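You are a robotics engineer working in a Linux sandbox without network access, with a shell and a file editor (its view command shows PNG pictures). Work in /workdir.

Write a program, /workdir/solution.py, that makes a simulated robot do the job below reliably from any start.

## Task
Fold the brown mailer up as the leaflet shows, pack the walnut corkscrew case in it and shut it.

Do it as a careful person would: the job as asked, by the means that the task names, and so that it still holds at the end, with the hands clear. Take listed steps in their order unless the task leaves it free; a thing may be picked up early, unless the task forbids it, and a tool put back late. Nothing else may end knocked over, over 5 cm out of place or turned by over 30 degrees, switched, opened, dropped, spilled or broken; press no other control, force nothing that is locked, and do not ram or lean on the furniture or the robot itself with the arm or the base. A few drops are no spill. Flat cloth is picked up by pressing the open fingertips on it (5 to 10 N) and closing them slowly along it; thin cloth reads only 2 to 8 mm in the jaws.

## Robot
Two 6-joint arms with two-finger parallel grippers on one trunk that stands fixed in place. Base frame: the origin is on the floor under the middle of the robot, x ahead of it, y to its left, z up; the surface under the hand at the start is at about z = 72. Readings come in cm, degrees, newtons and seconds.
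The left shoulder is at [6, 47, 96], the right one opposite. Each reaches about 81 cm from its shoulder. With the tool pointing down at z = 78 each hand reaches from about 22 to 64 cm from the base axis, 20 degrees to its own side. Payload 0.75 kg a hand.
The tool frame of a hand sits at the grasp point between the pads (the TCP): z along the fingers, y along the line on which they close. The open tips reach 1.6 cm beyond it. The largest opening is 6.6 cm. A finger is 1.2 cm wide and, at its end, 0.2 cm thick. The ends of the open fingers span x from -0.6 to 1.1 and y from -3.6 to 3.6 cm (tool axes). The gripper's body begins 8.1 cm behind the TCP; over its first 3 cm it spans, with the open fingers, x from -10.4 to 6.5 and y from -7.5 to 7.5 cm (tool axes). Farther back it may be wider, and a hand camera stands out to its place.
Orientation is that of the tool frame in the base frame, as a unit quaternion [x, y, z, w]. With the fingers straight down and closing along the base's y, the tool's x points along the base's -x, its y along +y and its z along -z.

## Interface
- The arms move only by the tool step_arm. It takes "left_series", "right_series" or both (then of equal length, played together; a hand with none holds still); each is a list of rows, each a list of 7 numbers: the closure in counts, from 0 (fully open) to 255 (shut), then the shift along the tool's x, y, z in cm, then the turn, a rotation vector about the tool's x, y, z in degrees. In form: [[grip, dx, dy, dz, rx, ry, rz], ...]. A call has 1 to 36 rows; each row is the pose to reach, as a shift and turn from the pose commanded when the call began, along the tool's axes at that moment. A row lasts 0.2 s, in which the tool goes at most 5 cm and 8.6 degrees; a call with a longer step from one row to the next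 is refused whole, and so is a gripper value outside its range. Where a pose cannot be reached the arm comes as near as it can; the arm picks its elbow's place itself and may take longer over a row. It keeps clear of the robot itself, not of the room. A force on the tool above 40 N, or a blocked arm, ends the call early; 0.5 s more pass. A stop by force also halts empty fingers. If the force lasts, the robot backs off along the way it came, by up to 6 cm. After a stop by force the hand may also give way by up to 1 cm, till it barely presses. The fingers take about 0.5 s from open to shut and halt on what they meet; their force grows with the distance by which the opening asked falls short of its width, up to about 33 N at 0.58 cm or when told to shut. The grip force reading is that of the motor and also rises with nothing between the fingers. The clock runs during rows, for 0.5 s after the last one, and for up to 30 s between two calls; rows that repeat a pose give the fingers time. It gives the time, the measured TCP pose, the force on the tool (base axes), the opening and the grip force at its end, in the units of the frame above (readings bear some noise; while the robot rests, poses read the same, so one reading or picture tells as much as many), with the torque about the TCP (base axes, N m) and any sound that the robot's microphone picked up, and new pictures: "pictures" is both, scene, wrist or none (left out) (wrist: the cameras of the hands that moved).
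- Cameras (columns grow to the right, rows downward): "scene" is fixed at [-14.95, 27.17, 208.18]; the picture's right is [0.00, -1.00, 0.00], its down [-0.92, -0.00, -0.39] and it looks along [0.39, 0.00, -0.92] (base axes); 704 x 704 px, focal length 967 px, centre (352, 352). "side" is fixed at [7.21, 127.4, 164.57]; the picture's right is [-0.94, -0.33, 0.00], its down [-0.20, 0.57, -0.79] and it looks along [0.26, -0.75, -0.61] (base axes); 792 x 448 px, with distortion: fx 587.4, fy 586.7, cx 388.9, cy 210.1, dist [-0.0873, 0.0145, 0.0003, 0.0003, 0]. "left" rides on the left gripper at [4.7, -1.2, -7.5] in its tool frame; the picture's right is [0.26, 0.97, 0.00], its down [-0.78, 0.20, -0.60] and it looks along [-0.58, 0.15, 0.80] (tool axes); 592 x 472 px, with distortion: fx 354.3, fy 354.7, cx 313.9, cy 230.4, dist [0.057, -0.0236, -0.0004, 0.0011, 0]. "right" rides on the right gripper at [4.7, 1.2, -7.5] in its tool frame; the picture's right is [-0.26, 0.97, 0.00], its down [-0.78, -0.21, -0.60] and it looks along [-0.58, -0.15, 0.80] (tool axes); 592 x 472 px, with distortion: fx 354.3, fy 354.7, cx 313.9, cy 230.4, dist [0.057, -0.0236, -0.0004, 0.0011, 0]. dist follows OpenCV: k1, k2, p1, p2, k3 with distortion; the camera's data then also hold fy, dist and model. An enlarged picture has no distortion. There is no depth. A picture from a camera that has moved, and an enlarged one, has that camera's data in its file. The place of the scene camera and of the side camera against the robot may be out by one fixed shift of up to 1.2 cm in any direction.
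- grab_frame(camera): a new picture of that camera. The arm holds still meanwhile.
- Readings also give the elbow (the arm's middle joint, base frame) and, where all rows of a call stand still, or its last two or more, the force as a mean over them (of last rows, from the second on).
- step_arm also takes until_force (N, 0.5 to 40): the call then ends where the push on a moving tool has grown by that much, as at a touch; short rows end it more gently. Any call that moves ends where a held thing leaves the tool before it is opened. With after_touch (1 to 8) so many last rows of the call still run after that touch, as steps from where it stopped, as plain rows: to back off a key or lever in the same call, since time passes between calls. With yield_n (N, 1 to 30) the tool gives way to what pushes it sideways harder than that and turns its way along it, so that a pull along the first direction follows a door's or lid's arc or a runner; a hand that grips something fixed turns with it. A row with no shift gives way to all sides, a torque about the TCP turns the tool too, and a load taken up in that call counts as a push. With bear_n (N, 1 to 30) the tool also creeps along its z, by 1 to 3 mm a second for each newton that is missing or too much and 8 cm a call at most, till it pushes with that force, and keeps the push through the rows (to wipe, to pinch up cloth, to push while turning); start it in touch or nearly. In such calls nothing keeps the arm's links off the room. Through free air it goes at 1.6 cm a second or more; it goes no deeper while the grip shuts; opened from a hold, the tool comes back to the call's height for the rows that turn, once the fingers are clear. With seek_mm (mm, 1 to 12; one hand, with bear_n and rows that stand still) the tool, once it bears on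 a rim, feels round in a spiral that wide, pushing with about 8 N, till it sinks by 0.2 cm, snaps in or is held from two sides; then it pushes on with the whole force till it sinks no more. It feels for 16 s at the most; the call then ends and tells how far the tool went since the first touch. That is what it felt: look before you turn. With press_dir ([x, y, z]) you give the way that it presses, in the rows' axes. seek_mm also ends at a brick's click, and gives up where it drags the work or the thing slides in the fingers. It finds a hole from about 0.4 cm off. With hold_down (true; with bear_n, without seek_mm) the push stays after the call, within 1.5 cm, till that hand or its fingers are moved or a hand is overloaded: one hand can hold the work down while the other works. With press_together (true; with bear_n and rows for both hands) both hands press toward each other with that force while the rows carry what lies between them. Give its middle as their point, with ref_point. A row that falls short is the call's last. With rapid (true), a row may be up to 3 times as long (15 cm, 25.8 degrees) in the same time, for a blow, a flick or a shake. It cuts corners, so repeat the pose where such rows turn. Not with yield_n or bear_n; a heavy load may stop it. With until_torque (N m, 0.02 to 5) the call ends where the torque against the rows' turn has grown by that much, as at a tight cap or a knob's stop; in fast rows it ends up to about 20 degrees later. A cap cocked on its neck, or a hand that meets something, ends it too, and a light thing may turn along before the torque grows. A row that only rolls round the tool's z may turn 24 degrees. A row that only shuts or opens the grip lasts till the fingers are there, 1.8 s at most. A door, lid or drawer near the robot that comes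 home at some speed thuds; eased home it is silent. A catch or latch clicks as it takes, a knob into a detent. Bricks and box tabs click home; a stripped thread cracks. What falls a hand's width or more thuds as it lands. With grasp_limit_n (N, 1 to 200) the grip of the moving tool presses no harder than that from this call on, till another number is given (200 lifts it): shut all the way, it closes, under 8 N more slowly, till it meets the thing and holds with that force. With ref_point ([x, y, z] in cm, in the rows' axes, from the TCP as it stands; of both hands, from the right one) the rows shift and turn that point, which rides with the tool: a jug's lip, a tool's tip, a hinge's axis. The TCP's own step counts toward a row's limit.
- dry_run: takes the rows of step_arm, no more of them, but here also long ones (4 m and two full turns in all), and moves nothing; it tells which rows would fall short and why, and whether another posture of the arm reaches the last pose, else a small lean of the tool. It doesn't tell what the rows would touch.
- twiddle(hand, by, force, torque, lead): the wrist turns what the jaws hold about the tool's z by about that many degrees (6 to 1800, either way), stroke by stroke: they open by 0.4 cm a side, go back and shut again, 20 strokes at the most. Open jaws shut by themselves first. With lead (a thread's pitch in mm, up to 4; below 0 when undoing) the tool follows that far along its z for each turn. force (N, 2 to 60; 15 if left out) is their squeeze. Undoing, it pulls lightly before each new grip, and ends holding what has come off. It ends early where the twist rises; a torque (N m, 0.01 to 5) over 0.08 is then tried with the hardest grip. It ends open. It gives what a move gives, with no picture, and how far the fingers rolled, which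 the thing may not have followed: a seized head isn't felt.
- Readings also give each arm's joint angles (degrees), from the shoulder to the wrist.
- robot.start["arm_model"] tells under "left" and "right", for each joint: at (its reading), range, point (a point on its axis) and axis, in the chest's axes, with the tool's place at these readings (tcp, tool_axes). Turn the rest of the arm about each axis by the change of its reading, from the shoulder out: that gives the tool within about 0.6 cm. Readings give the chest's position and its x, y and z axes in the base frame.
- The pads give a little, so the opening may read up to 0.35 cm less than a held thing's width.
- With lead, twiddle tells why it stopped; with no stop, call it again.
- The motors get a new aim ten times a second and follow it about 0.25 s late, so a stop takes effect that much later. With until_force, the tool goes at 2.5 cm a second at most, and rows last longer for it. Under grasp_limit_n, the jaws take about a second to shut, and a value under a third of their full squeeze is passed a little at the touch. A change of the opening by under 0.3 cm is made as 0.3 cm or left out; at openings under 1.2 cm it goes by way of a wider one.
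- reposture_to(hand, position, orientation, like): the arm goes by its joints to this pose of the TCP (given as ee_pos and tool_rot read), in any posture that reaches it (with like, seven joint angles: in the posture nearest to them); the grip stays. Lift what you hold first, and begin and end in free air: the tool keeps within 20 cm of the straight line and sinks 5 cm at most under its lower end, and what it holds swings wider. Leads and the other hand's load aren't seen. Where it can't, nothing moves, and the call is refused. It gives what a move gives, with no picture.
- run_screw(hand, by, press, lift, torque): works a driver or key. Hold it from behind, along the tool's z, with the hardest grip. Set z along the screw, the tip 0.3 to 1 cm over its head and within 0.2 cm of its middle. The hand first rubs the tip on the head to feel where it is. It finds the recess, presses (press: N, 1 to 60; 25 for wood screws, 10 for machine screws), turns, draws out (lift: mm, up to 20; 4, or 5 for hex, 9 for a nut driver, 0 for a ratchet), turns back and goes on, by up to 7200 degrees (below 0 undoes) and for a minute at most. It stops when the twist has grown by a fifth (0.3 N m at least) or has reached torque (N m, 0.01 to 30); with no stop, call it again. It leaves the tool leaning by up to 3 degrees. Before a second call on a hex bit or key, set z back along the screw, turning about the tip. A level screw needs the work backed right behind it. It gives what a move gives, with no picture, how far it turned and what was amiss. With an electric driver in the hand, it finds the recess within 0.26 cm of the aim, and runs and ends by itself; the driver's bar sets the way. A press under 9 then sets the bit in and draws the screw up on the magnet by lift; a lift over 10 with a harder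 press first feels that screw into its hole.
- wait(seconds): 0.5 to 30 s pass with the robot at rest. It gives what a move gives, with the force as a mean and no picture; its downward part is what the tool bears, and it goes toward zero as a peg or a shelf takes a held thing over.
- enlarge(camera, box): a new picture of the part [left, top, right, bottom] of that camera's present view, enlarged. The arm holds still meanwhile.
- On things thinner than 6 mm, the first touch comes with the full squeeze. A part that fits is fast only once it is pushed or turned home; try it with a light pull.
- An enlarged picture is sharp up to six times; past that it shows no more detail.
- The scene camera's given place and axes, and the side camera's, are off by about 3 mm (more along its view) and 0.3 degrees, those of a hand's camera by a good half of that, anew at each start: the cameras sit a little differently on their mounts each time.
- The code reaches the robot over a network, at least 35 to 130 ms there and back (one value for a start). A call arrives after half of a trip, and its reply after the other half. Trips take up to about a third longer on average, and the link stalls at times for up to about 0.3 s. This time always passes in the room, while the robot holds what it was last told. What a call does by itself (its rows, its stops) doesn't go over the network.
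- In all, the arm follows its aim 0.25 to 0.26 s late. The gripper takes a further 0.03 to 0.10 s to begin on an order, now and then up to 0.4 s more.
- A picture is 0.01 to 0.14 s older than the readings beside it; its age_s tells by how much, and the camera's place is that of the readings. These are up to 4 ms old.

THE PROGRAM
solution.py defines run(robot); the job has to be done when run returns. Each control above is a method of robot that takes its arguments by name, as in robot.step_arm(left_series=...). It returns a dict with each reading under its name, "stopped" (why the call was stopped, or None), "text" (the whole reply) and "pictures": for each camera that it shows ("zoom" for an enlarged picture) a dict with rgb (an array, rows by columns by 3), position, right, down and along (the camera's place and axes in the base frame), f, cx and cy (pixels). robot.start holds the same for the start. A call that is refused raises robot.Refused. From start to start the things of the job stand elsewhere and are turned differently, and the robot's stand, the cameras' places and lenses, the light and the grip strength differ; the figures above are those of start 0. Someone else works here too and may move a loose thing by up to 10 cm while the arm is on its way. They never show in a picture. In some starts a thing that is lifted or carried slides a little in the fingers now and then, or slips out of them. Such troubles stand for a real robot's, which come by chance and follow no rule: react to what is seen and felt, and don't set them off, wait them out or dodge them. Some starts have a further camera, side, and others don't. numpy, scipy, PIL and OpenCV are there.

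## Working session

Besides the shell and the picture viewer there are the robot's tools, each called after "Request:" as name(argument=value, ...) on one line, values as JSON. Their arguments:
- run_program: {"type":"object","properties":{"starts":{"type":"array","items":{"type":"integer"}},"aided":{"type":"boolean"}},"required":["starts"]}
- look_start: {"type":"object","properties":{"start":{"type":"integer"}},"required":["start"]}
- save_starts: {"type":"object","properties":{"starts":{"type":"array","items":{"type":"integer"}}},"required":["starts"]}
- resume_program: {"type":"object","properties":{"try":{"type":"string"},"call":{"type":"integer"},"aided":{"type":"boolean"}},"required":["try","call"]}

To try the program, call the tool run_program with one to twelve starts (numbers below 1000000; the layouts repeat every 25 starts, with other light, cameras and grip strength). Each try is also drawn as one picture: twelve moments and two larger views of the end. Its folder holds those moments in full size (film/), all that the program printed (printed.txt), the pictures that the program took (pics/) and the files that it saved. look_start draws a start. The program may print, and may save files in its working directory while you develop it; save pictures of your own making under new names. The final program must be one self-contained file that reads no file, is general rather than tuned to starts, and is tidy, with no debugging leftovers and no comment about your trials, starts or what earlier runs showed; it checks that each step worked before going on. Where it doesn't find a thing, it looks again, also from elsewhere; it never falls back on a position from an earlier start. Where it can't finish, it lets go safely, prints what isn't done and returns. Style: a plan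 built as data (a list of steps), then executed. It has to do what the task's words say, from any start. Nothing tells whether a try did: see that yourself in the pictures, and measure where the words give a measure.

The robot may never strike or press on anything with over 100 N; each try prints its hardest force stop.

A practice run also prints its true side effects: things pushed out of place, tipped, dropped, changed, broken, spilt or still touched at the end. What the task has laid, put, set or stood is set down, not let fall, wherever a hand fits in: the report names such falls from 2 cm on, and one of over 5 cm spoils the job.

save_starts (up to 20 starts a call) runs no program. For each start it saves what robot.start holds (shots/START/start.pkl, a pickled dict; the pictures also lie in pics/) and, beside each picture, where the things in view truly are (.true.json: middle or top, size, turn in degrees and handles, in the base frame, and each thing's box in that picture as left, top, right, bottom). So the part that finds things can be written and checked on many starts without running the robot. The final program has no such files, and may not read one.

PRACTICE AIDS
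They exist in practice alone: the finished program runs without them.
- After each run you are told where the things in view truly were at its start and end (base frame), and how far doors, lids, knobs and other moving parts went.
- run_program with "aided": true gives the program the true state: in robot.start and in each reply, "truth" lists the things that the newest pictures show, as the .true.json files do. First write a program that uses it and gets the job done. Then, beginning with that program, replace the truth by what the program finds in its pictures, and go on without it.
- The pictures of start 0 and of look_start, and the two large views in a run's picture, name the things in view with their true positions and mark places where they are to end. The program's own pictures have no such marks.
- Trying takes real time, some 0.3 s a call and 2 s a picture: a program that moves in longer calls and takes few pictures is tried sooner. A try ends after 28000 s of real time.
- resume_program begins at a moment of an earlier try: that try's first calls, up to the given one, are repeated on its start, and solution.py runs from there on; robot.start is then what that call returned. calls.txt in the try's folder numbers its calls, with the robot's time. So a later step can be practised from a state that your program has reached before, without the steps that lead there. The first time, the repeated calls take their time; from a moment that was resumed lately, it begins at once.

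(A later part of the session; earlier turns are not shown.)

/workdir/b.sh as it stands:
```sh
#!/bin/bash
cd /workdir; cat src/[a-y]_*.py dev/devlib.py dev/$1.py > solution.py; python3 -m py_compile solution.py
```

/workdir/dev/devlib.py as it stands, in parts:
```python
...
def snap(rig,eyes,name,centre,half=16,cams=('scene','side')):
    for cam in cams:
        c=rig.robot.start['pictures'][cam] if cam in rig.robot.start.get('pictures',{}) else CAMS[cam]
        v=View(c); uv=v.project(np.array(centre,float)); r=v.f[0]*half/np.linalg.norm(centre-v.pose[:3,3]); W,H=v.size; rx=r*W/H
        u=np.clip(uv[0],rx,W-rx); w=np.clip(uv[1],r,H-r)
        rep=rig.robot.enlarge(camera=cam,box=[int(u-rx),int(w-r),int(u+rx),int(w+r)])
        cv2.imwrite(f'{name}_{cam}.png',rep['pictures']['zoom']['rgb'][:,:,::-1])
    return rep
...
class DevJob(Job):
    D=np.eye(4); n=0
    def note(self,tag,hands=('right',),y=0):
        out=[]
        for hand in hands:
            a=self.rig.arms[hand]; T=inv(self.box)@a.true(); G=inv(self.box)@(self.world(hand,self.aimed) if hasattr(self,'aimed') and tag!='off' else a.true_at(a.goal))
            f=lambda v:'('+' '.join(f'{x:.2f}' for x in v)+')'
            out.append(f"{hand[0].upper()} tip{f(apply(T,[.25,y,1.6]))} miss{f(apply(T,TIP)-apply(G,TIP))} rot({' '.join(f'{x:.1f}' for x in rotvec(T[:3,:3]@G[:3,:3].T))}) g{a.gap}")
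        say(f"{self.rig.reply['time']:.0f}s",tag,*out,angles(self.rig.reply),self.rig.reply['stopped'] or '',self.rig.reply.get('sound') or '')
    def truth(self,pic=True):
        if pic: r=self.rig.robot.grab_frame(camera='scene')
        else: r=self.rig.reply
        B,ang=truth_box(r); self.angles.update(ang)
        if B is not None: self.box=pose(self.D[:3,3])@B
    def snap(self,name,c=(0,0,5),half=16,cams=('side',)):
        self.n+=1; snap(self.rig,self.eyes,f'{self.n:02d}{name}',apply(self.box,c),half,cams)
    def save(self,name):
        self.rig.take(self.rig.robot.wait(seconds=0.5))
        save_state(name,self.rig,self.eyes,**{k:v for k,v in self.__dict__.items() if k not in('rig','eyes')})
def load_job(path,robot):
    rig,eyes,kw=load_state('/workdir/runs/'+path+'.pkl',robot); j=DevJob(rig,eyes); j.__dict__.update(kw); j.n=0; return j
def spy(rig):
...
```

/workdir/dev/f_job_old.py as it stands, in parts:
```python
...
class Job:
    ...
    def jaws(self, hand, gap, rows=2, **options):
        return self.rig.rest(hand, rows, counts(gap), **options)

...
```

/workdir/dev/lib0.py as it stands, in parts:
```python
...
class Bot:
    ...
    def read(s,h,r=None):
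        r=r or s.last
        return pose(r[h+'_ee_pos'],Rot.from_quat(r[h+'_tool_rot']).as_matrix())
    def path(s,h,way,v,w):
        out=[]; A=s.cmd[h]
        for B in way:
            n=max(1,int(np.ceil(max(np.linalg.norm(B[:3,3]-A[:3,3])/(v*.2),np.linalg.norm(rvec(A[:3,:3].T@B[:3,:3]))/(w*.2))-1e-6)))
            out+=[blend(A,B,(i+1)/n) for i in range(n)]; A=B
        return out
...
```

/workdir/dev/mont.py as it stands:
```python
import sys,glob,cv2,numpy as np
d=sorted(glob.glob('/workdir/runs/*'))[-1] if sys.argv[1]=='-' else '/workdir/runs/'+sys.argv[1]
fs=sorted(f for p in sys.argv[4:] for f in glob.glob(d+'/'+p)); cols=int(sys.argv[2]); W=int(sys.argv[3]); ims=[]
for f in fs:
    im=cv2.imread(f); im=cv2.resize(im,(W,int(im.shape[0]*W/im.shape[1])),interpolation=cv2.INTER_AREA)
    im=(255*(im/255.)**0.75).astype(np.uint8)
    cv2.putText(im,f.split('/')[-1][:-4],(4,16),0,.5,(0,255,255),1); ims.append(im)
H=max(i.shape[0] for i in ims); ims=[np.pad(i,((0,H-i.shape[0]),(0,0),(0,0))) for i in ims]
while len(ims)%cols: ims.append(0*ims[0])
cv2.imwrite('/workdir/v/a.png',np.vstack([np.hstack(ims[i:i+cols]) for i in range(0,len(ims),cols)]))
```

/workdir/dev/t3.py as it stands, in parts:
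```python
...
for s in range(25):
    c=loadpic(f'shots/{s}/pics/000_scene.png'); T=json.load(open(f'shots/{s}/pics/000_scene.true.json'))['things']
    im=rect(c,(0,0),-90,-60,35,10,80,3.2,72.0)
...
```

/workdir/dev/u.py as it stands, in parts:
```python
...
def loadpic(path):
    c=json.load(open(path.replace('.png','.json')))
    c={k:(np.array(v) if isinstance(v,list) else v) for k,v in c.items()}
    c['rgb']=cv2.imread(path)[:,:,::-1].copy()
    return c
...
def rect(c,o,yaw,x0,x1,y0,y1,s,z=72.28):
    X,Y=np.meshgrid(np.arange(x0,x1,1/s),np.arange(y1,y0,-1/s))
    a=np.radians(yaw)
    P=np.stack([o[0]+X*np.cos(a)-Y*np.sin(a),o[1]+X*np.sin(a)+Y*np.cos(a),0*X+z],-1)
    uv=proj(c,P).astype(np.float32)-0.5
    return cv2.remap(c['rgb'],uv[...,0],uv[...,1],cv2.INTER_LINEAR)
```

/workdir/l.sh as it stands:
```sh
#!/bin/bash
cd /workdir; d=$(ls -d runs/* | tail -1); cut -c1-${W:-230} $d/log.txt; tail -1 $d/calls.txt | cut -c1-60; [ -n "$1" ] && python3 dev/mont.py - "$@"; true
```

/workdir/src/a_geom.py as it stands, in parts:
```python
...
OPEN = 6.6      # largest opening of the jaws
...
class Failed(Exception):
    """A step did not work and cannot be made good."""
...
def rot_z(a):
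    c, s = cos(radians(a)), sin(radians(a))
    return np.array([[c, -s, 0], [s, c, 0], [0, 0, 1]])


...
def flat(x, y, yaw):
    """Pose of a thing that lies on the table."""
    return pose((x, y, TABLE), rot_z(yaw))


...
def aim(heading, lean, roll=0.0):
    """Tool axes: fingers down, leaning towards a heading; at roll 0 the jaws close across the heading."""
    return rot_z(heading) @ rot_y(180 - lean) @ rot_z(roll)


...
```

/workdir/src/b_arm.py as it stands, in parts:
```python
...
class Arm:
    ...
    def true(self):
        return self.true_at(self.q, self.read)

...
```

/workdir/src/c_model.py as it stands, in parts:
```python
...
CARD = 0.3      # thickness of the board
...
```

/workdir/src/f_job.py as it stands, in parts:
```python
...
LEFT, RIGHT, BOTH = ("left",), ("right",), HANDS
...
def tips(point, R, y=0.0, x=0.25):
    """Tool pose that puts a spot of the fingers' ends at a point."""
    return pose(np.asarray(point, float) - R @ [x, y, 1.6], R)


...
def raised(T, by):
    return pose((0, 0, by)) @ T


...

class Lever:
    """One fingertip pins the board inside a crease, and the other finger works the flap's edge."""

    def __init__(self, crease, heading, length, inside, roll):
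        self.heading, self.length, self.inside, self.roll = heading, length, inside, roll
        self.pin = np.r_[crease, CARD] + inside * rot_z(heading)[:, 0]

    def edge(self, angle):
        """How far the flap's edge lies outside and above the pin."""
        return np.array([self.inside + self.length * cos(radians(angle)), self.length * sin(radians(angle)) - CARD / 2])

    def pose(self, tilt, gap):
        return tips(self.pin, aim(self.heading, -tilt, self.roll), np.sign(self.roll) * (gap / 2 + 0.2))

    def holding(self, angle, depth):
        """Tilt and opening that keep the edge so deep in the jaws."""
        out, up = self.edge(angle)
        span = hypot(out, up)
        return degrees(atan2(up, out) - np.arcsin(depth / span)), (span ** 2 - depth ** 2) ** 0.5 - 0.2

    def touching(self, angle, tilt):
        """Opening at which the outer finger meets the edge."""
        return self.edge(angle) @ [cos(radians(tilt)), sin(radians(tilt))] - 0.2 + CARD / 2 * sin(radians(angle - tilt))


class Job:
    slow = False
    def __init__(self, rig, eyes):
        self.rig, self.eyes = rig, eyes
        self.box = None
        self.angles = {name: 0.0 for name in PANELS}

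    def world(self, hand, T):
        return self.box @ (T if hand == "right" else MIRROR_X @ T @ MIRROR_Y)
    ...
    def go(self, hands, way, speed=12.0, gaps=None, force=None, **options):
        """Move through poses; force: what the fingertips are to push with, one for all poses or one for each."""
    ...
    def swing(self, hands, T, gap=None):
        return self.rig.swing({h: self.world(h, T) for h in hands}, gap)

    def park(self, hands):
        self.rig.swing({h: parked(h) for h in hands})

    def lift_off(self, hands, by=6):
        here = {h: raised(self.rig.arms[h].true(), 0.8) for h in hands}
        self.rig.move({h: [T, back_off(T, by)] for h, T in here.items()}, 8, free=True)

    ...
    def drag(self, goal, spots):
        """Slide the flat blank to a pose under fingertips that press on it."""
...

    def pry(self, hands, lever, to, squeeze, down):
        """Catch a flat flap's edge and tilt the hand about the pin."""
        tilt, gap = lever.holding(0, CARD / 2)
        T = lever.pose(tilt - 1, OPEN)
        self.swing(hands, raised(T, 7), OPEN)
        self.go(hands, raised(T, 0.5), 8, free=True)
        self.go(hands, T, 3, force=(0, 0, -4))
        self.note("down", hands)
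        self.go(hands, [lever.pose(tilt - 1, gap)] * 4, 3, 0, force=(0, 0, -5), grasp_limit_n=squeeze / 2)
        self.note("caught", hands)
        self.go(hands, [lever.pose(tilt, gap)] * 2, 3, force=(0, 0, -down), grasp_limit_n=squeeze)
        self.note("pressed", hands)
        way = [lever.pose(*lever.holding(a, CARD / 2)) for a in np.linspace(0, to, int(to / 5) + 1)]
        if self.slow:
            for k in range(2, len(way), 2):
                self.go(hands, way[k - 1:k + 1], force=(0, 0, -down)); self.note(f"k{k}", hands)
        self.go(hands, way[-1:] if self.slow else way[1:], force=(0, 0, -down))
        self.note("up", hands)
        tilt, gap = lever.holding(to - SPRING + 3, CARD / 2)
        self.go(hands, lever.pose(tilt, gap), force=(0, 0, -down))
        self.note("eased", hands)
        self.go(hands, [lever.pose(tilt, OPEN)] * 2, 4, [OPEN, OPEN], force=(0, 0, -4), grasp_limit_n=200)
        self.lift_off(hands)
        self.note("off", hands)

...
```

```bash
cd /workdir && grep -n "drag" dev/*.py | head; ls runs/017_start2 | head -30; cat dev/stiff.py; python3 - <<'EOF'
import pickle,numpy as np,sys
sys.path.insert(0,'/workdir')
np.set_printoptions(precision=1,suppress=True,linewidth=200)
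D=pickle.load(open('runs/021_start2/spy.pkl','rb'))
for h,q,c,F,T,s,ok in D: print(h[0],c-q,F,round(float(np.linalg.norm(F)),0),T)
EOF
```

```text
dev/e9.py:12:                a=rig.arms[h]; q=a.solve(a.true(),a.q); D.append((h,q,a.goal+a.lag*a.drag-a.sag,a.drag.copy(),k))
dev/f_job_old.py:76:    def drag(self, goal, spots):
01front_side.png
02lid_side.png
calls.txt
film
film.png
log.txt
pics
printed.txt
s2.pkl
s3.pkl
solution.py
spy.pkl
import sys,pickle,glob,numpy as np
sys.path.insert(0,'/workdir')
from solution import *
st=pickle.load(open('/workdir/shots/2/start.pkl','rb')); arms={h:Arm(h,st) for h in HANDS}
E=[];Tq=[]
for f in glob.glob('/workdir/runs/*/spy.pkl'):
  if f<'/workdir/runs/'+sys.argv[1]: continue
  for h,q,qc,F,M,sh,ok in pickle.load(open(f,'rb')):
    a=arms[h]; T=a.forward(q); J=np.zeros((6,6))
    for i in range(6):
        U=a.forward(q+np.eye(6)[i]*.01); J[:3,i]=(U[:3,3]-T[:3,3])/100/radians(.01); J[3:,i]=rotvec(U[:3,:3]@T[:3,:3].T)/.01
    if ok and np.abs(q-qc).max()<4: E.append(q-qc); Tq.append(J.T@np.r_[F,M])
E=np.array(E);Tq=np.array(Tq)
for i in range(6):
    c=np.polyfit(np.radians(E[:,i]),Tq[:,i],1); print(i,'kp',c[0].round(1),'off',c[1].round(2),'res',(Tq[:,i]-np.polyval(c,np.radians(E[:,i]))).std().round(3),'range',E[:,i].min().round(2),E[:,i].max().round(2))
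np.set_printoptions(precision=2,suppress=True,linewidth=200)
for e,t in zip(E,Tq): print(e,t)
l [ 0.1  0.7 -0.3  0.5 -0.4  0.2] [-4.8  8.9  3.3] 11.0 [0.2 0.2 0.1]
l [ 0.   0.4  0.1  0.2 -0.8 -0.3] [-3.1  6.9  4.3] 9.0 [0.2 0.1 0.1]
l [ 0.1  1.2  0.3  0.2 -0.4 -0.1] [-0.5  2.8 13.4] 14.0 [-0.2  0.4 -0.1]
l [-1.3  1.2 -0.2 -0.2 -0.9  0.8] [-9.1  9.6 16. ] 21.0 [-0.1  0.3 -0.2]
l [-1.   2.2  0.6  0.6  0.2  0. ] [-5.1  4.  21. ] 22.0 [-0.4 -0.8 -0.2]
l [-1.1  2.   0.1 -0.1 -0.3 -0.2] [-8.   6.  21.5] 24.0 [-0.3 -0.8 -0. ]
l [-1.6  2.   0.  -0.1 -0.5 -1. ] [-10.9   9.8  20.4] 25.0 [-0.3 -0.8  0.1]
l [-1.5  2.   0.  -0.6 -0.2  0.3] [-9.8  6.8 19.9] 23.0 [-0.3 -0.8  0. ]
l [-1.7  2.1 -0.1 -0.9 -0.7 -0. ] [-13.1   9.2  24.3] 29.0 [-0.2 -0.7  0. ]
l [-2.1  2.4 -0.3 -1.1 -1.1  0. ] [-15.3  11.1  25.5] 32.0 [-0.2 -0.7  0.1]
l [-1.9  2.6 -0.  -1.4 -1.4  0.5] [-14.2   7.8  27.8] 32.0 [-0.1 -0.5  0.1]
l [-1.9  2.4  0.2 -1.5 -1.6  0.5] [-14.6   8.8  27.7] 33.0 [-0.2 -0.5  0.1]
l [-1.3  0.7  0.7 -1.1 -0.4  0.3] [  3.6 -10.    8.4] 14.0 [0.  0.2 0.1]
l [ 0.2 -0.5  0.5  0.5  0.1  0.1] [ 5.1 -4.6 -2.4] 7.0 [-0.1 -0.3 -0. ]
l [-0.  -1.1 -0.6 -0.4  0.5  0.8] [ 1.3 -1.1 -7.4] 8.0 [-0.2 -0.1  0.1]
l [ 0.7 -0.1 -0.2 -0.9  0.5  0.3] [ 7.7 -4.2  1.8] 9.0 [-0.3 -0.2  0. ]
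r [ 0.   0.6 -0.9  0.6 -0.1 -0.1] [-12.3 -13.6   1.6] 18.0 [-0.3  0.1  0. ]
r [-0.   0.1  0.6  0.3 -0.6  0.1] [-4.3 -4.4  3.1] 7.0 [-0.2  0.1  0. ]
r [-0.   0.7  0.8  0.1 -0.6  0.1] [-0.9 -0.4  9.3] 9.0 [-0.2 -0.  -0. ]
r [ 0.3 -0.8  0.7  0.3 -0.5 -0. ] [ 7.1  6.9 -1.8] 10.0 [-0.1  0.2  0. ]
r [ 0.3  2.   1.8 -0.4 -0.7  0.2] [ 9.3  9.8 21.9] 26.0 [-0.3  0.8 -0. ]
r [ 0.5  0.5  1.4  0.2 -0.1 -0.3] [12.2 13.2  7.5] 19.0 [-0.1  0.6 -0.1]
r [ 0.1  0.4  0.8  0.4 -0.2 -0.1] [4.2 5.9 8.5] 11.0 [ 0.1  0.1 -0. ]
r [ 0.3 -0.2  1.5  0.2 -0.4  0.4] [10.3 13.9  2.4] 17.0 [-0.2  0.1 -0.1]
r [ 0.3 -0.2  1.1  0.5 -0.3  0.2] [ 9.1 12.8  0.8] 16.0 [-0.3  0.  -0.1]
r [ 0.6 -0.2  1.   0.5 -0.4 -0. ] [ 7.8 11.6 -0.3] 14.0 [-0.2  0.  -0.2]
r [ 0.7  1.2  1.3  0.7 -0.1  0.5] [ 5.2  3.8 10.8] 13.0 [0.1 0.  0.1]
r [ 0.7  1.1  1.2  0.9 -0.2  0.5] [4.1 4.4 9.5] 11.0 [0.1 0.  0.1]
r [-0.3  1.5  0.1  1.3 -0.3 -0. ] [ -9.6 -12.9  17.6] 24.0 [ 0.1 -0.1  0.2]
r [ 0.1 -0.8 -0.2  0.3 -0.3  0.2] [ 0.4  0.7 -3.9] 4.0 [-0.2  0.1 -0.1]
r [ 0.3 -1.4  0.4  0.8  0.  -0.4] [ 7.9 12.6 -5.4] 16.0 [ 0.2 -0.2  0.1]
r [ 0.2 -0.4  0.  -0.2  0.7  1. ] [7.2 5.7 3. ] 10.0 [ 0.  -0.3  0. ]
l [-0.1  0.8 -0.6  0.3  0.1  0.2] [-4.4  9.1  2.9] 11.0 [0.2 0.2 0.1]
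l [-0.3  0.7 -0.3  0.7 -0.3 -0.5] [-4.3  5.9  5.7] 9.0 [ 0.2  0.1 -0. ]
l [-0.1  2.3  0.6  0.5 -0.3 -0.2] [-2.9  2.5 24.6] 25.0 [ 0.  -0.5  0.1]
l [-0.3  2.2  0.1  0.5 -0.3 -0.6] [-10.   13.4  24.4] 30.0 [-0.3 -0.9  0. ]
l [-0.6  2.2 -0.1 -0.1 -0.8 -0.8] [-11.4  13.7  24.8] 31.0 [-0.4 -0.8  0.3]
l [-1.   2.4 -0.3 -0.4 -0.9 -0.8] [-13.6  14.   26.2] 33.0 [-0.1 -0.7  0.1]
l [ 0.  -0.2 -0.3  0.3  0.  -0.1] [ 1.5 -0.8 -0.1] 2.0 [ 0.1  0.1 -0. ]
l [-1.6  2.8 -0.6 -1.1 -1.2 -0. ] [-17.4  13.8  31.8] 39.0 [-0.1 -0.4  0. ]
l [-1.   0.8  0.6 -1.2 -1.4  0.5] [ 0.1 -4.  15.9] 16.0 [0.  0.3 0. ]
l [-0.5  0.5  0.7 -0.3 -0.2  0.4] [ 0.9 -3.3  7. ] 8.0 [-0.   0.2  0. ]
l [ 0.2 -0.   0.5 -0.1  0.4  0.5] [  9.2 -12.5   1.5] 16.0 [ 0.1  0.  -0.1]
l [ 0.3 -1.1 -0.9  0.4  0.7 -0.2] [ 0.2 -0.6 -7.8] 8.0 [-0.1 -0.2 -0.1]
```

```bash
cd /workdir && tail -22 runs/017_start2/solution.py; head -5 runs/017_start2/log.txt | cut -c1-200
```

```text
    rig,eyes,kw=load_state('/workdir/runs/'+path+'.pkl',robot); j=DevJob(rig,eyes); j.__dict__.update(kw); j.n=0; return j
def spy(rig):
    play=rig.play; data=[]
    def f(paths,*a,**k):
        ok=play(paths,*a,**k)
        odd=[l for l in rig.reply['text'].split('\n') if l.strip() and not l.startswith(('time:','left_','right_','chest ','left joints','right joints','truth'))]
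        if odd: say('   TXT',' | '.join(odd)[:400])
        for h in paths:
            arm=rig.arms[h]; data.append((h,arm.q.copy(),arm.goal+arm.lag*arm.drag-arm.sag,arm.force.copy(),np.array(rig.reply[h+'_torque']),arm.shoulder,ok))
        pickle.dump(data,open('spy.pkl','wb')); return ok
    rig.play=f
def run(robot):
    j=load_job('014_start2/s1',robot); rig=j.rig; spy(rig); j.truth()
    j.drag(flat(35.5,6,-90),{'left':(-11.5,0),'right':(11.5,0)}); j.note('dragged')
    rig.swing({h:parked(h) for h in HANDS}); j.truth(); j.save('s2')
    j.press('left',7,0); j.note('press','left'); j.truth()
    j.lift('right',(4.5,-9.95),90,(0,-5.15),(-1,0),108,roll=90,lean=8); j.note('off'); j.snap('front')
    j.truth(); say(j.angles['front'])
    j.swing('right',pose((14,5,18),aim(150,10)))
    j.lift('right',(9.2,18.78),-110,(0,5.15),(1,0),90,lean=33,roll=90,tilt=-20,short=.3,push=2); j.note('off'); j.snap('lid')
    j.truth(); j.note('end')
    j.save('s3')
73s dragged r tip [11.75 -0.01  5.2 ] miss [ 0.38 -0.17 -1.01] gap 0.0 F [-1.  1. -8.]  @[34.7, 6.3, 72.2] -88.0 t0  
saved s2 t 77.0
84s press l tip [-6.2   0.04  0.34] miss [0.27 0.04 0.73] gap 6.6 F [-11.  -9.  21.]  @[34.9, 6.2, 72.1] -88.0 t0  
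91s down r tip [  3.89 -10.4    0.08] miss [-0.07  0.01  0.31] gap 6.57 F [13. -7. 10.]  @[34.9, 6.1, 72.1] -88.0 t0  
92s closed r tip [ 3.51 -9.55  0.1 ] miss [-0.47 -0.32  0.13] gap 4.27 F [ 2. -3.  5.]  @[35.2, 6.1, 72.1] -87.0 t0  
```

```bash
cd /workdir && python3 - <<'EOF'
s=open('src/f_job.py').read()
a=s.index('class Lever'); b=s.index('class Job')
s=s[:a]+'''class Lever:
    """One fingertip pins the board inside a crease, and the other finger works the flap's edge."""

    def __init__(self, crease, heading, length, roll):
        self.crease, self.heading, self.length, self.roll = np.r_[crease, CARD], heading, length, roll

    def edge(self, inside, angle):
        """How far the flap's edge lies outside and above the pin."""
        return np.array([inside + self.length * cos(radians(angle)), self.length * sin(radians(angle)) - CARD / 2])

    def pose(self, inside, tilt, gap):
        pin = self.crease + inside * rot_z(self.heading)[:, 0]
        return tips(pin, aim(self.heading, -tilt, self.roll), np.sign(self.roll) * (gap / 2 + 0.2))

    def tilt(self, inside, angle, depth):
        """The tilt at which the edge lies so deep in the jaws."""
        out, up = self.edge(inside, angle)
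        return degrees(atan2(up, out) - np.arcsin(depth / hypot(out, up)))

    def gap(self, inside, angle, tilt):
        """The opening at which the outer finger meets the edge."""
        along = self.edge(inside, angle) @ [cos(radians(tilt)), sin(radians(tilt))]
        return along - 0.2 + CARD / 2 * sin(radians(angle - tilt))

    def stages(self, stages):
        """Poses and openings for a list of the pin's place, the flap's angle and the hand's tilt."""
        gaps = [self.gap(*s) for s in stages]
        return [self.pose(inside, tilt, gap) for (inside, _, tilt), gap in zip(stages, gaps)], gaps


'''+s[b:]
a=s.index('    def pry('); b=s.index('    def note(')
s=s[:a]+'''    def work(self, hands, way, gaps, down, speed=6):
        if not self.slow:
            return self.go(hands, way, speed, gaps, force=(0, 0, -down))
        for k in range(0, len(way), 2):
            ok = self.go(hands, way[k:k + 2], speed, gaps[k:k + 2], force=(0, 0, -down))
            self.note(f"k{k}", hands)
            if not ok:
                raise Failed("stop")

    def pry(self, hands, lever, to, down=12):
        """Catch a flat flap's edge and tilt the hand about the pin."""
        T = lever.pose(1.55, -3.5, OPEN)
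        self.swing(hands, raised(T, 7), OPEN)
        self.go(hands, raised(T, 0.5), 8, free=True)
        self.go(hands, T, 3, force=(0, 0, -4))
        self.note("down", hands)
        way, gaps = lever.stages([(1.3, 0, -3.5), (1.2, 0, -3)])
        self.go(hands, way, 2, gaps, force=[(0, 0, -4), (0, 0, -down)])
        self.note("caught", hands)
        angles = np.linspace(0, to, 13)[1:]
        pins = np.interp(angles, [0, 10, to], [1.2, 0.9, 0.6])
        way, gaps = lever.stages([(p, a, lever.tilt(p, a, CARD / 2)) for p, a in zip(pins, angles)])
        self.work(hands, way, gaps, down)
        self.go(hands, way[-5], 6, force=(0, 0, -down))
        self.note("eased", hands)
        self.go(hands, raised(way[-5], 0.6), 3, gaps[-1] + 1)
        self.lift_off(hands)
        self.note("off", hands)

    def crimp(self, hands, lever, angle, to, down=10):
        """Close the jaws on a half-raised flap, tilting the hand so that the outer finger rises with the edge."""
        pin = min(3.0, OPEN - 0.3 - lever.length * cos(radians(angle)))
        T = lever.pose(pin, 0, OPEN)
        self.swing(hands, raised(T, 8), OPEN)
        self.go(hands, raised(T, 0.6), 8, free=True)
        self.go(hands, [T, T], 3, force=[(0, 0, -3), (0, 0, -down)])
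        self.note("down", hands)
        depth, angles = lever.edge(pin, angle)[1], np.linspace(angle, to, 12)
        tilts = [lever.tilt(pin, a, depth) for a in angles]
        way, gaps = lever.stages([(pin, a, t) for a, t in zip(angles, tilts)])
        self.work(hands, way, gaps, down)
        if self.slow: self.snap("top", (0, -4, 3), 12)
        back = int(np.searchsorted(angles, to - 40))
        self.work(hands, way[back:-1][::-1], gaps[back:-1][::-1], down)
        self.go(hands, raised(way[back], 0.6), 3, min(OPEN, gaps[back] + 1))
        self.lift_off(hands)
        self.note("off", hands)

'''+s[b:]
open('src/f_job.py','w').write(s)
s=open('dev/devlib.py').read()
s=s.replace(" g{a.gap}\")"," g{a.gap}/{a.opening:.2f} J{self.rig.reply.get(hand+'_gripper_force',0):.0f} F{np.linalg.norm(a.force):.0f}\")")
open('dev/devlib.py','w').write(s)
EOF
cat > dev/e10.py <<'EOF'
def run(robot):
    j=load_job('014_start2/s1',robot); rig=j.rig; spy(rig); j.truth()
    j.drag(flat(32.5,4,-90),{'left':(-11.5,0),'right':(11.5,0)}); j.park(BOTH); j.truth(); j.save('s2')
    j.slow=True; L=Lever((4,-5.15),90,4.8,90)
    j.pry(LEFT,L,56); j.truth()
    j.crimp(LEFT,L,j.angles['front'] or 28,88); j.truth(); j.save('s3')
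    j.crimp(LEFT,L,j.angles['front'] or 55,112); j.truth(); j.note('end',LEFT)
    j.save('s4')
EOF
./b.sh e10 && python3 dev/fake.py
```

```text
down l[ 65  38 102  -7  42 151] {'hh': 7.8, 'low': 7.6, 'plat': 2.1, 'q5': 38.1, 'dq': 9.3}
caught l[ 65  38 102  -6  42 150] {'hh': 34.7, 'low': 7.0, 'plat': 2.0, 'q5': 41.7, 'dq': 0.4}
eased l[ 52  49  83  20  72 122] {'hh': 34.7, 'low': 1.9, 'plat': 2.8, 'q5': 44.8, 'dq': 6.4}
off l[ 49  43  76  20  84 125] {'hh': 31.2, 'low': 5.7, 'plat': 9.0, 'q5': 72.2, 'dq': 2.4}
down l[ 63  39 100  -2  44 145] {'hh': 30.4, 'low': 7.5, 'plat': 3.2, 'q5': 44.5, 'dq': 5.7}
off l[ 55  35  88  11  69 131] {'hh': 31.0, 'low': 3.4, 'plat': 3.4, 'q5': 44.6, 'dq': 4.8}
down l[ 62  39  99  -2  45 144] {'hh': 30.8, 'low': 7.4, 'plat': 4.1, 'q5': 45.1, 'dq': 4.3}
off l[ 56  34  90   7  64 134] {'hh': 31.0, 'low': 6.6, 'plat': 4.6, 'q5': 45.5, 'dq': 3.2}
end l[ 56  34  90   7  64 134] {'hh': 99.0, 'low': 99.0, 'plat': 99.0, 'q5': 99.0, 'dq': 0.0}
```

Request:
resume_program(try="014_start2", call=40, aided=true)

```text
start 2: the program crashed; ended at 104 s after 30 calls; force stops 0; side effects: none; picture: runs/022_start2/film.png
truly, at the start (base frame, cm): brown mailer middle [29.2, 1.5, 72.1], turned -78.0 degrees; walnut corkscrew case middle [58.2, -10.7, 73.4], turned 57.0 degrees; brown mailer inside top [29.6, 1.6, 72.3], turned -78.0 degrees; brown mailer right inner wall middle [32.7, -14.8, 72.1], turned to 0.0 degrees (shut 90.0, open 0.0); brown mailer right wall top middle [32.1, -12.2, 72.1], turned to 0.0 degrees (shut 90.0, open 0.0); brown mailer left lid wing middle [42.0, 13.9, 72.1], turned to 0.0 degrees (shut 90.0, open 0.0); brown mailer left back ear middle [34.2, 13.5, 72.1], turned to 0.0 degrees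 (shut 90.0, open 0.0); brown mailer right outer wall middle [31.6, -9.5, 72.1], turned to -0.0 degrees (shut 90.0, open 0.0); brown mailer right back ear middle [38.7, -7.4, 72.1], turned to 0.0 degrees (shut 90.0, open 0.0); brown mailer lid middle [43.8, 4.6, 72.1], turned to -0.0 degrees (shut 90.0, open 0.0); brown mailer back wall middle [36.6, 3.1, 72.1], turned to -0.0 degrees (shut 90.0, open 0.0); brown mailer tuck flap middle [50.7, 6.1, 72.1], turned to 0.0 degrees (shut 90.0, open 0.0); brown mailer left outer wall middle [26.9, 12.5, 72.1], turned to -0.0 degrees (shut 90.0, open 0.0); brown mailer right front ear middle [24.2, -10.5, 72.1], turned to -0.0 degrees (shut 90.0, open 0.0); brown mailer right lid wing middle [45.9, -4.5, 72.1], turned to 0.0 degrees (shut 90.0, open 0.0); brown mailer left wall top middle [26.3, 15.2, 72.1], turned to -0.0 degrees (shut 90.0, open 0.0)
truly, at the end (base frame, cm): brown mailer middle [32.5, 4.1, 72.2], turned -88.0 degrees; walnut corkscrew case middle [58.2, -10.7, 73.4], turned 57.0 degrees; brown mailer inside top [32.9, 4.1, 72.3], turned -88.0 degrees; brown mailer front wall middle [25.0, 3.8, 72.2], turned to 0.2 degrees (shut 90.0, open 0.0); brown mailer left front ear middle [24.7, 14.5, 72.2], turned to 0.1 degrees (shut 90.0, open 0.0); brown mailer left outer wall middle [32.1, 15.3, 72.2], turned to 0.0 degrees (shut 90.0, open 0.0); brown mailer left wall top middle [32.0, 18.1, 72.2], turned to 0.5 degrees (shut 90.0, open 0.0); brown mailer back wall middle [40.0, 4.4, 72.2], turned to 0.0 degrees (shut 90.0, open 0.0); brown mailer left inner wall middle [31.9, 20.7, 72.2], turned to -0.0 degrees (shut 90.0, open 0.0); brown mailer left back ear middle [39.5, 15.0, 72.2], turned to 0.1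 degrees (shut 90.0, open 0.0); brown mailer right front ear middle [25.5, -6.9, 72.2], turned to 0.0 degrees (shut 90.0, open 0.0); brown mailer right outer wall middle [32.9, -7.2, 72.1], turned to -0.0 degrees (shut 90.0, open 0.0); brown mailer right wall top middle [33.0, -9.9, 72.2], turned to 0.3 degrees (shut 90.0, open 0.0); brown mailer right back ear middle [40.3, -6.3, 72.2], turned to 0.3 degrees (shut 90.0, open 0.0); brown mailer lid middle [47.4, 4.6, 72.2], turned to -0.0 degrees (shut 90.0, open 0.0); brown mailer left lid wing middle [47.2, 14.0, 72.2], turned to 0.1 degrees (shut 90.0, open 0.0)
truly, parts that move: brown mailer right inner wall turns from 90 (shut) to 0 (open) degrees: 0 at the start, 0 to 0 on the way, 0 at the end; brown mailer right wall top turns from 90 (shut) to 0 (open) degrees: 0 at the start, 0 to 0.3 on the way, 0.3 at the end; brown mailer left lid wing turns from 90 (shut) to 0 (open) degrees: 0 at the start, 0 to 0.1 on the way, 0.1 at the end; brown mailer left back ear turns from 90 (shut) to 0 (open) degrees: 0 at the start, 0 to 0.1 on the way, 0.1 at the end; brown mailer right outer wall turns from 90 (shut) to 0 (open) degrees: -0 at the start, -0 to 0.2 on the way, -0 at the end; brown mailer right back ear turns from 90 (shut) to 0 (open) degrees: 0 at the start, 0 to 0.3 on the way, 0.3 at the end; brown mailer lid turns from 90 (shut) to 0 (open) degrees: -0 at the start, -0 to -0 on the way, -0 at the end; brown mailer back wall turns from 90 (shut) to 0 (open) degrees: -0 at the start, -0 to -0 on the way, 0 at the end
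Traceback (most recent call last):
  File "solution.py", line 839, in run
    j.crimp(LEFT,L,j.angles['front'] or 28,88); j.truth(); j.save('s3')
    ~~~~~~~^^^^^^^^^^^^^^^^^^^^^^^^^^^^^^^^^^^
  File "solution.py", line 738, in crimp
    self.work(hands, way, gaps, down)
    ~~~~~~~~~^^^^^^^^^^^^^^^^^^^^^^^^
  File "solution.py", line 702, in work
    ok = self.go(hands, way[k:k + 2], speed, gaps[k:k + 2], force=(0, 0, -down))
  File "solution.py", line 658, in go
    return self.rig.move(ways, speed, gaps, **options)
           ~~~~~~~~~~~~~^^^^^^^^^^^^^^^^^^^^^^^^^^^^^^
  File "solution.py", line 256, in move
    paths[hand].append(self.arms[hand].reach(blend(way[k - 1], way[k], i / n), paths[hand][-1]))
                       ~~~~~~~~~~~~~~~~~~~~~^^^^^^^^^^^^^^^^^^^^^^^^^^^^^^^^^^^^^^^^^^^^^^^^^^^
  File "solution.py", line 191, in reach
    raise Failed(f"the {self.hand} hand cannot reach {np.round(T[:3, 3], 1)}")
<run_path>.Failed: the left hand cannot reach [29.2  8.5 73.8]
```

```bash
cd /workdir && ./l.sh 2 640 '*_side.png'
```

```text
saved s2 t 75.5
   TXT left hand out of reach, approached as far as the arm can: row 4 (row 4: the arm would meet the robot's body; short by 1.3 cm and 0.0 degrees)
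   TXT left hand out of reach, approached as far as the arm can: row 1 (row 1: the arm would meet the robot's body; short by 0.9 cm and 0.0 degrees)
82s down L tip(-3.93 -7.00 3.18) miss(0.07 0.09 3.10) rot(0.3 -0.2 0.3) g6.6/6.60 J0 F4  @[32.5, 4.1, 72.2] -88.0 t0  
   TXT left hand out of reach, approached as far as the arm can: row 4 (row 4: the arm would meet the robot's body; short by 0.4 cm and 1.0 degrees)
83s caught L tip(-4.25 -7.13 2.87) miss(-0.25 -0.08 2.73) rot(0.4 0.6 0.0) g5.92/5.81 J0 F5  @[32.5, 4.1, 72.2] -88.0 t0  
85s k0 L tip(-3.96 -7.01 3.44) miss(0.04 0.16 2.89) rot(0.8 0.2 -0.3) g5.62/5.50 J0 F12  @[32.5, 4.1, 72.2] -88.0 t0  
86s k2 L tip(-3.95 -6.70 3.83) miss(0.05 0.42 2.88) rot(1.3 0.0 -0.7) g5.32/5.38 J0 F11  @[32.5, 4.1, 72.2] -88.0 t0  
87s k4 L tip(-4.03 -6.39 4.07) miss(-0.03 0.61 2.75) rot(2.2 -0.1 -1.0) g5.32/5.26 J0 F12  @[32.5, 4.1, 72.2] -88.0 t0  
88s k6 L tip(-4.05 -6.00 4.18) miss(-0.05 0.83 2.51) rot(2.8 0.3 -1.3) g5.02/5.13 J0 F13  @[32.5, 4.1, 72.2] -88.0 t0  
89s k8 L tip(-4.09 -5.68 4.30) miss(-0.09 0.92 2.32) rot(3.6 0.5 -1.0) g5.02/5.00 J0 F14  @[32.5, 4.1, 72.2] -88.0 t0  
90s k10 L tip(-4.17 -5.33 4.31) miss(-0.17 0.99 2.06) rot(4.0 0.7 -1.1) g5.02/4.86 J0 F15  @[32.5, 4.1, 72.2] -88.0 t0  
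92s eased L tip(-3.82 -6.02 4.20) miss(0.18 0.81 2.53) rot(2.6 -0.3 -1.1) g5.02/4.86 J0 F16  @[32.5, 4.1, 72.2] -88.0 t0  
95s off L tip(-2.55 -3.31 16.05) miss(0.70 0.26 3.90) rot(0.8 -1.2 -0.2) g5.92/5.86 J0 F7  @[32.5, 4.1, 72.2] -88.0 t0  
100s down L tip(-4.31 -7.21 2.29) miss(-0.31 -0.06 1.99) rot(0.2 0.2 -0.2) g6.6/6.60 J0 F4  @[32.5, 4.1, 72.2] -88.0 t0  
101s k0 L tip(-4.56 -6.67 2.51) miss(-0.56 0.20 1.86) rot(0.3 0.8 0.2) g6.1/6.08 J0 F11  @[32.5, 4.1, 72.2] -88.0 t0  
102s k2 L tip(-4.48 -6.24 3.08) miss(-0.48 0.43 1.78) rot(1.1 0.3 -0.2) g6.1/5.97 J0 F13  @[32.5, 4.1, 72.2] -88.0 t0  
103s k4 L tip(-4.46 -5.67 3.46) miss(-0.46 0.63 1.57) rot(2.3 0.6 -0.2) g5.8/5.77 J0 F13  @[32.5, 4.1, 72.2] -88.0 t0  
104s k6 L tip(-4.44 -5.04 3.52) miss(-0.44 0.74 1.17) rot(2.8 0.7 0.1) g5.5/5.50 J0 F16  @[32.5, 4.1, 72.2] -88.0 t0  
70 104.2 s step_armTraceback (most recent call last):
  File "/workdir/dev/mont.py", line 8, in <module>
    H=max(i.shape[0] for i in ims); ims=[np.pad(i,((0,H-i.shape[0]),(0,0),(0,0))) for i in ims]
ValueError: max() iterable argument is empty
```

```bash
cd /workdir && ls shots/0 shots/0/pics 2>/dev/null; cat dev/u.py; python3 - <<'EOF'
import json,glob
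f=glob.glob('/workdir/shots/0/**/*scene*.true.json',recursive=True)[0]
d=json.load(open(f)); 
d=d if isinstance(d,list) else d.get('things',d)
print([t['name'] for t in d]); print(d[0]); print(d[1]); print(d[3])
EOF
ls v dev
```

```text
shots/0:
pics
start.pkl

shots/0/pics:
000_left.json
000_left.png
000_left.true.json
000_right.json
000_right.png
000_right.true.json
000_scene.json
000_scene.png
000_scene.true.json
000_side.json
000_side.png
000_side.true.json
import json,cv2,numpy as np,glob,pickle
def loadpic(path):
    c=json.load(open(path.replace('.png','.json')))
    c={k:(np.array(v) if isinstance(v,list) else v) for k,v in c.items()}
    c['rgb']=cv2.imread(path)[:,:,::-1].copy()
    return c
def proj(c,P):
    P=np.asarray(P,float); d=P-c['position']
    x=d@c['right']; y=d@c['down']; z=d@c['along']
    x=x/z;y=y/z
    if 'dist' in c and c['dist'] is not None:
        k1,k2,p1,p2,k3=c['dist']; r=x*x+y*y; g=1+k1*r+k2*r*r+k3*r**3
        x,y=x*g+2*p1*x*y+p2*(r+2*x*x), y*g+p1*(r+2*y*y)+2*p2*x*y
    return np.stack([c['f']*x+c['cx'],c.get('fy',c['f'])*y+c['cy']],-1)
def rect(c,o,yaw,x0,x1,y0,y1,s,z=72.28):
    X,Y=np.meshgrid(np.arange(x0,x1,1/s),np.arange(y1,y0,-1/s))
    a=np.radians(yaw)
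    P=np.stack([o[0]+X*np.cos(a)-Y*np.sin(a),o[1]+X*np.sin(a)+Y*np.cos(a),0*X+z],-1)
    uv=proj(c,P).astype(np.float32)-0.5
    return cv2.remap(c['rgb'],uv[...,0],uv[...,1],cv2.INTER_LINEAR)
['brown mailer', 'walnut corkscrew case', 'brown mailer inside', 'brown mailer right back ear', 'brown mailer right inner wall', 'brown mailer right wall top', 'brown mailer right outer wall', 'brown mailer right lid wing', 'brown mailer right front ear', 'brown mailer back wall', 'brown mailer lid', 'brown mailer left back ear', 'brown mailer left outer wall', 'brown mailer left wall top', 'brown mailer left inner wall', 'brown mailer tuck flap']
{'name': 'brown mailer', 'centre': [32.6, 7.8, 72.1], 'size': [17.6, 10.3, 0.3], 'yaw': -92.0, 'tilt': 0, 'foot_top_z': [72.0, 72.3], 'box': [420, 376, 542, 447]}
{'name': 'walnut corkscrew case', 'centre': [53.3, -6.8, 73.4], 'size': [12.5, 4.8, 2.8], 'yaw': 40.0, 'tilt': 0, 'foot_top_z': [72.0, 74.8], 'box': [530, 244, 610, 323]}
{'name': 'brown mailer right back ear', 'centre': [39.7, -3.1, 72.1], 'handles': [[39.2, -4.8, 72.1]], 'moves': 'turns', 'axis': [-1.0, 0.04, 0.0], 'pivot': [40.0, -0.9, 72.1], 'now': 0.0, 'shut_open': [90.0, 0.0], 'box': [536, 352, 568, 380]}
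dev:
devlib.py
e1.py
e10.py
e2.py
e3.py
e4.py
e5.py
e6.py
e7.py
e8.py
e9.py
f_job_old.py
fake.py
fit0.py
fit1.py
fit2.py
fric.py
lib0.py
mont.py
stiff.py
t1.py
t2.py
t3.py
u.py

v:
a.png
b.png
b005_start0.png
b005_start18.png
c.png
m0.png
m1.png
```

```bash
cd /workdir && python3 - <<'EOF'
import sys; sys.path.insert(0,'dev')
from u import *
ims=[]
for s in range(25):
    c=loadpic(f'shots/{s}/pics/000_scene.png')
    S=3.2; im=rect(c,(0,0),-90,-50,40,10,80,S,72.1)[:,:,::-1].copy()
    im=(255*(im/255.)**0.8).astype(np.uint8)
    px=lambda x,y:(int((-y+50)*S),int((80-x)*S))
    for x in(35,55): cv2.line(im,px(x,50),px(x,-40),(0,255,255),1)
    for y in(-15,20): cv2.line(im,px(10,y),px(80,y),(0,255,255),1)
    cv2.putText(im,str(s),(3,16),0,.6,(0,0,255),2); ims.append(im)
cv2.imwrite('v/a.png',np.vstack([np.hstack(ims[i:i+5]) for i in range(0,25,5)]))
EOF
```

```text
(no output)
```

View /workdir/v/a.png

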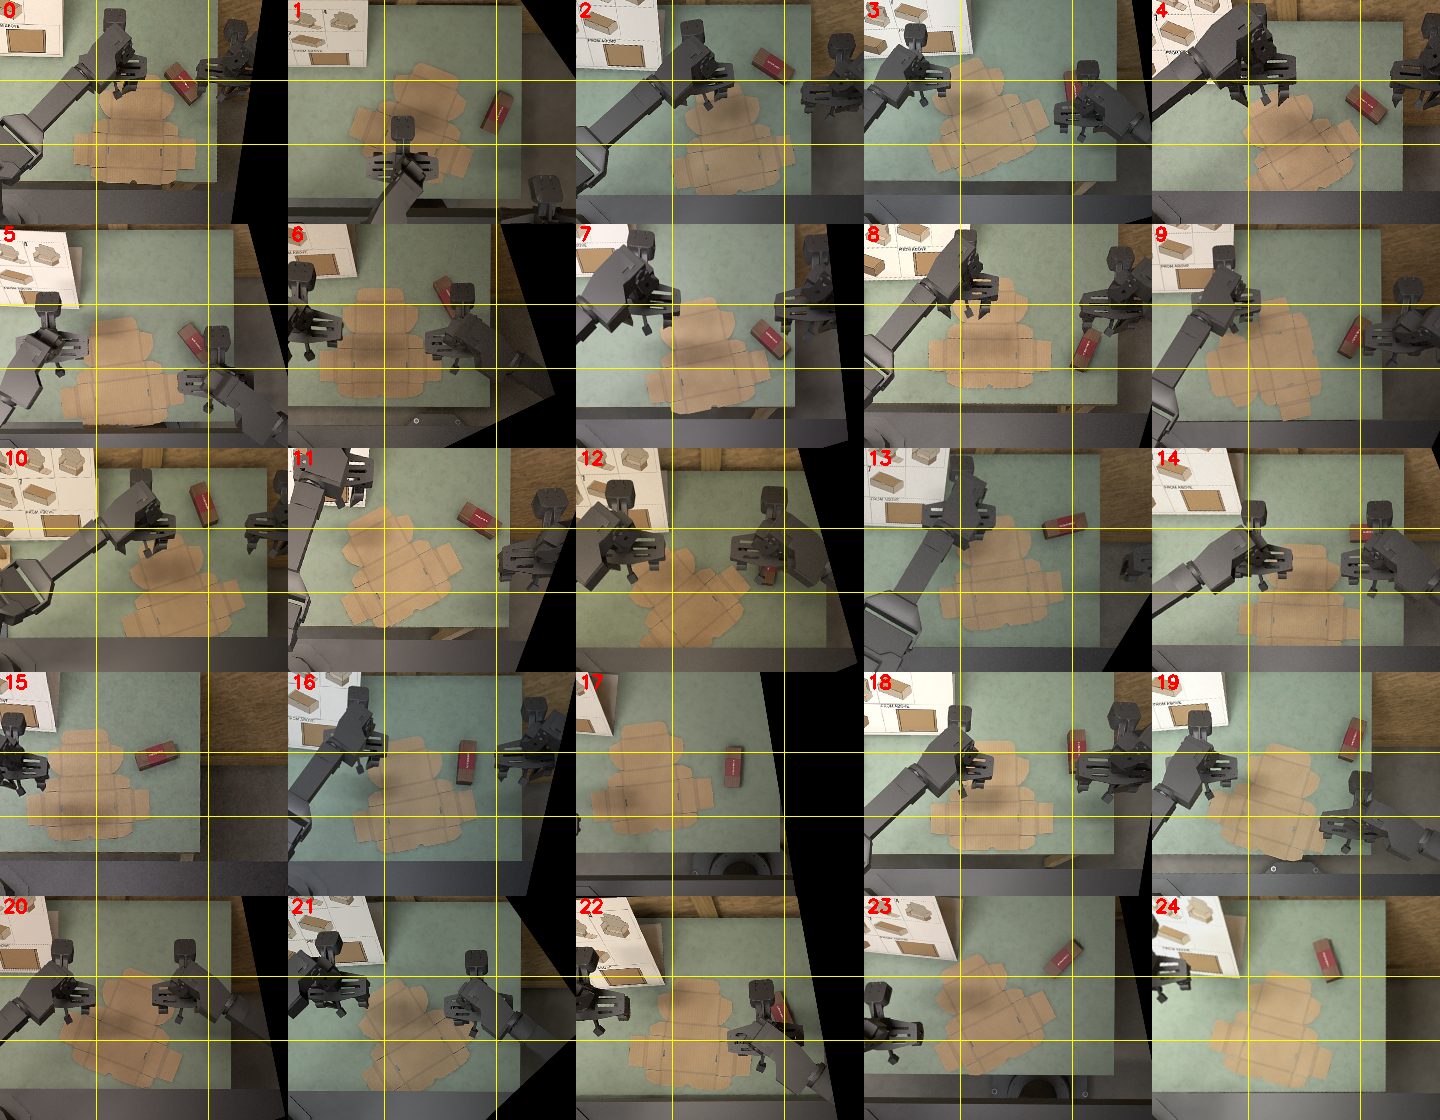

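```bash
cd /workdir && sed -i 's/flat(32.5,4,-90)/flat(35.3,4,-90)/' dev/e10.py && ./b.sh e10 && python3 dev/fake.py | head -3
```

```text
down l[ 62  39  99  -6  43 148] {'hh': 7.8, 'low': 7.6, 'plat': 4.9, 'q5': 38.1, 'dq': 9.1}
caught l[ 61  40  99  -6  44 147] {'hh': 34.8, 'low': 7.0, 'plat': 4.8, 'q5': 43.3, 'dq': 0.3}
eased l[ 49  52  77  19  75 122] {'hh': 34.7, 'low': 1.8, 'plat': 5.5, 'q5': 46.8, 'dq': 6.8}
```

Request:
resume_program(try="014_start2", call=40, aided=true)

```text
start 2: the program crashed; ended at 106 s after 30 calls; force stops 0; side effects: mailer is still touched; picture: runs/023_start2/film.png
truly, at the start (base frame, cm): brown mailer middle [29.2, 1.5, 72.1], turned -78.0 degrees; walnut corkscrew case middle [58.2, -10.7, 73.4], turned 57.0 degrees; brown mailer inside top [29.6, 1.6, 72.3], turned -78.0 degrees; brown mailer right inner wall middle [32.7, -14.8, 72.1], turned to 0.0 degrees (shut 90.0, open 0.0); brown mailer right wall top middle [32.1, -12.2, 72.1], turned to 0.0 degrees (shut 90.0, open 0.0); brown mailer left lid wing middle [42.0, 13.9, 72.1], turned to 0.0 degrees (shut 90.0, open 0.0); brown mailer left back ear middle [34.2, 13.5, 72.1], turned to 0.0 degrees (shut 90.0, open 0.0); brown mailer right outer wall middle [31.6, -9.5, 72.1], turned to -0.0 degrees (shut 90.0, open 0.0); brown mailer right back ear middle [38.7, -7.4, 72.1], turned to 0.0 degrees (shut 90.0, open 0.0); brown mailer lid middle [43.8, 4.6, 72.1], turned to -0.0 degrees (shut 90.0, open 0.0); brown mailer back wall middle [36.6, 3.1, 72.1], turned to -0.0 degrees (shut 90.0, open 0.0); brown mailer tuck flap middle [50.7, 6.1, 72.1], turned to 0.0 degrees (shut 90.0, open 0.0); brown mailer left outer wall middle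 [26.9, 12.5, 72.1], turned to -0.0 degrees (shut 90.0, open 0.0); brown mailer right front ear middle [24.2, -10.5, 72.1], turned to -0.0 degrees (shut 90.0, open 0.0); brown mailer right lid wing middle [45.9, -4.5, 72.1], turned to 0.0 degrees (shut 90.0, open 0.0); brown mailer left wall top middle [26.3, 15.2, 72.1], turned to -0.0 degrees (shut 90.0, open 0.0)
truly, at the end (base frame, cm): brown mailer middle [35.0, 4.2, 72.1], turned -87.0 degrees; walnut corkscrew case middle [58.2, -10.7, 73.4], turned 57.0 degrees; brown mailer inside top [35.4, 4.3, 72.3], turned -87.0 degrees; brown mailer front wall middle [27.5, 3.8, 72.2], turned to 0.6 degrees (shut 90.0, open 0.0); brown mailer left front ear middle [26.9, 14.5, 72.2], turned to 0.6 degrees (shut 90.0, open 0.0); brown mailer left outer wall middle [34.3, 15.5, 72.2], turned to 0.7 degrees (shut 90.0, open 0.0); brown mailer left wall top middle [34.2, 18.2, 72.2], turned to 0.6 degrees (shut 90.0, open 0.0); brown mailer left inner wall middle [34.0, 20.9, 72.3], turned to -0.0 degrees (shut 90.0, open 0.0); brown mailer back wall middle [42.5, 4.7, 72.2], turned to 0.0 degrees (shut 90.0, open 0.0); brown mailer left back ear middle [41.7, 15.4, 72.2], turned to 0.3 degrees (shut 90.0, open 0.0); brown mailer right front ear middle [28.2, -6.9, 72.2], turned to 0.1 degrees (shut 90.0, open 0.0); brown mailer right outer wall middle [35.6, -7.0, 72.2], turned to 0.1 degrees (shut 90.0, open 0.0); brown mailer right wall top middle [35.8, -9.7, 72.2], turned to 0.5 degrees (shut 90.0, open 0.0); brown mailer right back ear middle [43.0, -6.0, 72.2], turned to 0.4 degrees (shut 90.0, open 0.0); brown mailer lid middle [49.9, 5.1, 72.2], turned to 0.0 degrees (shut 90.0, open 0.0); brown mailer left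 lid wing middle [49.5, 14.5, 72.2], turned to 0.2 degrees (shut 90.0, open 0.0)
truly, parts that move: brown mailer right inner wall turns from 90 (shut) to 0 (open) degrees: 0 at the start, 0 to 0 on the way, 0 at the end; brown mailer right wall top turns from 90 (shut) to 0 (open) degrees: 0 at the start, 0 to 0.6 on the way, 0.5 at the end; brown mailer left lid wing turns from 90 (shut) to 0 (open) degrees: 0 at the start, 0 to 0.2 on the way, 0.2 at the end; brown mailer left back ear turns from 90 (shut) to 0 (open) degrees: 0 at the start, 0 to 0.3 on the way, 0.3 at the end; brown mailer right outer wall turns from 90 (shut) to 0 (open) degrees: -0 at the start, -0 to 0.2 on the way, 0.1 at the end; brown mailer right back ear turns from 90 (shut) to 0 (open) degrees: 0 at the start, 0 to 0.4 on the way, 0.4 at the end; brown mailer lid turns from 90 (shut) to 0 (open) degrees: -0 at the start, -0 to -0 on the way, 0 at the end; brown mailer back wall turns from 90 (shut) to 0 (open) degrees: -0 at the start, -0 to -0 on the way, 0 at the end
Traceback (most recent call last):
  File "solution.py", line 839, in run
    j.crimp(LEFT,L,j.angles['front'] or 28,88); j.truth(); j.save('s3')
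    ~~~~~~~^^^^^^^^^^^^^^^^^^^^^^^^^^^^^^^^^^^
  File "solution.py", line 738, in crimp
    self.work(hands, way, gaps, down)
    ~~~~~~~~~^^^^^^^^^^^^^^^^^^^^^^^^
  File "solution.py", line 702, in work
    ok = self.go(hands, way[k:k + 2], speed, gaps[k:k + 2], force=(0, 0, -down))
  File "solution.py", line 655, in go
    ways = {h: [self.rig.arms[h].loaded(self.world(h, T), self.box[:3, :3] @ (F * [SIDE[h], 1, 1]))
                ~~~~~~~~~~~~~~~~~~~~~~~^^^^^^^^^^^^^^^^^^^^^^^^^^^^^^^^^^^^^^^^^^^^^^^^^^^^^^^^^^^^
  File "solution.py", line 149, in loaded
    q = self.reach(T, self.goal)
  File "solution.py", line 191, in reach
    raise Failed(f"the {self.hand} hand cannot reach {np.round(T[:3, 3], 1)}")
<run_path>.Failed: the left hand cannot reach [31.3  7.9 75.5]
```

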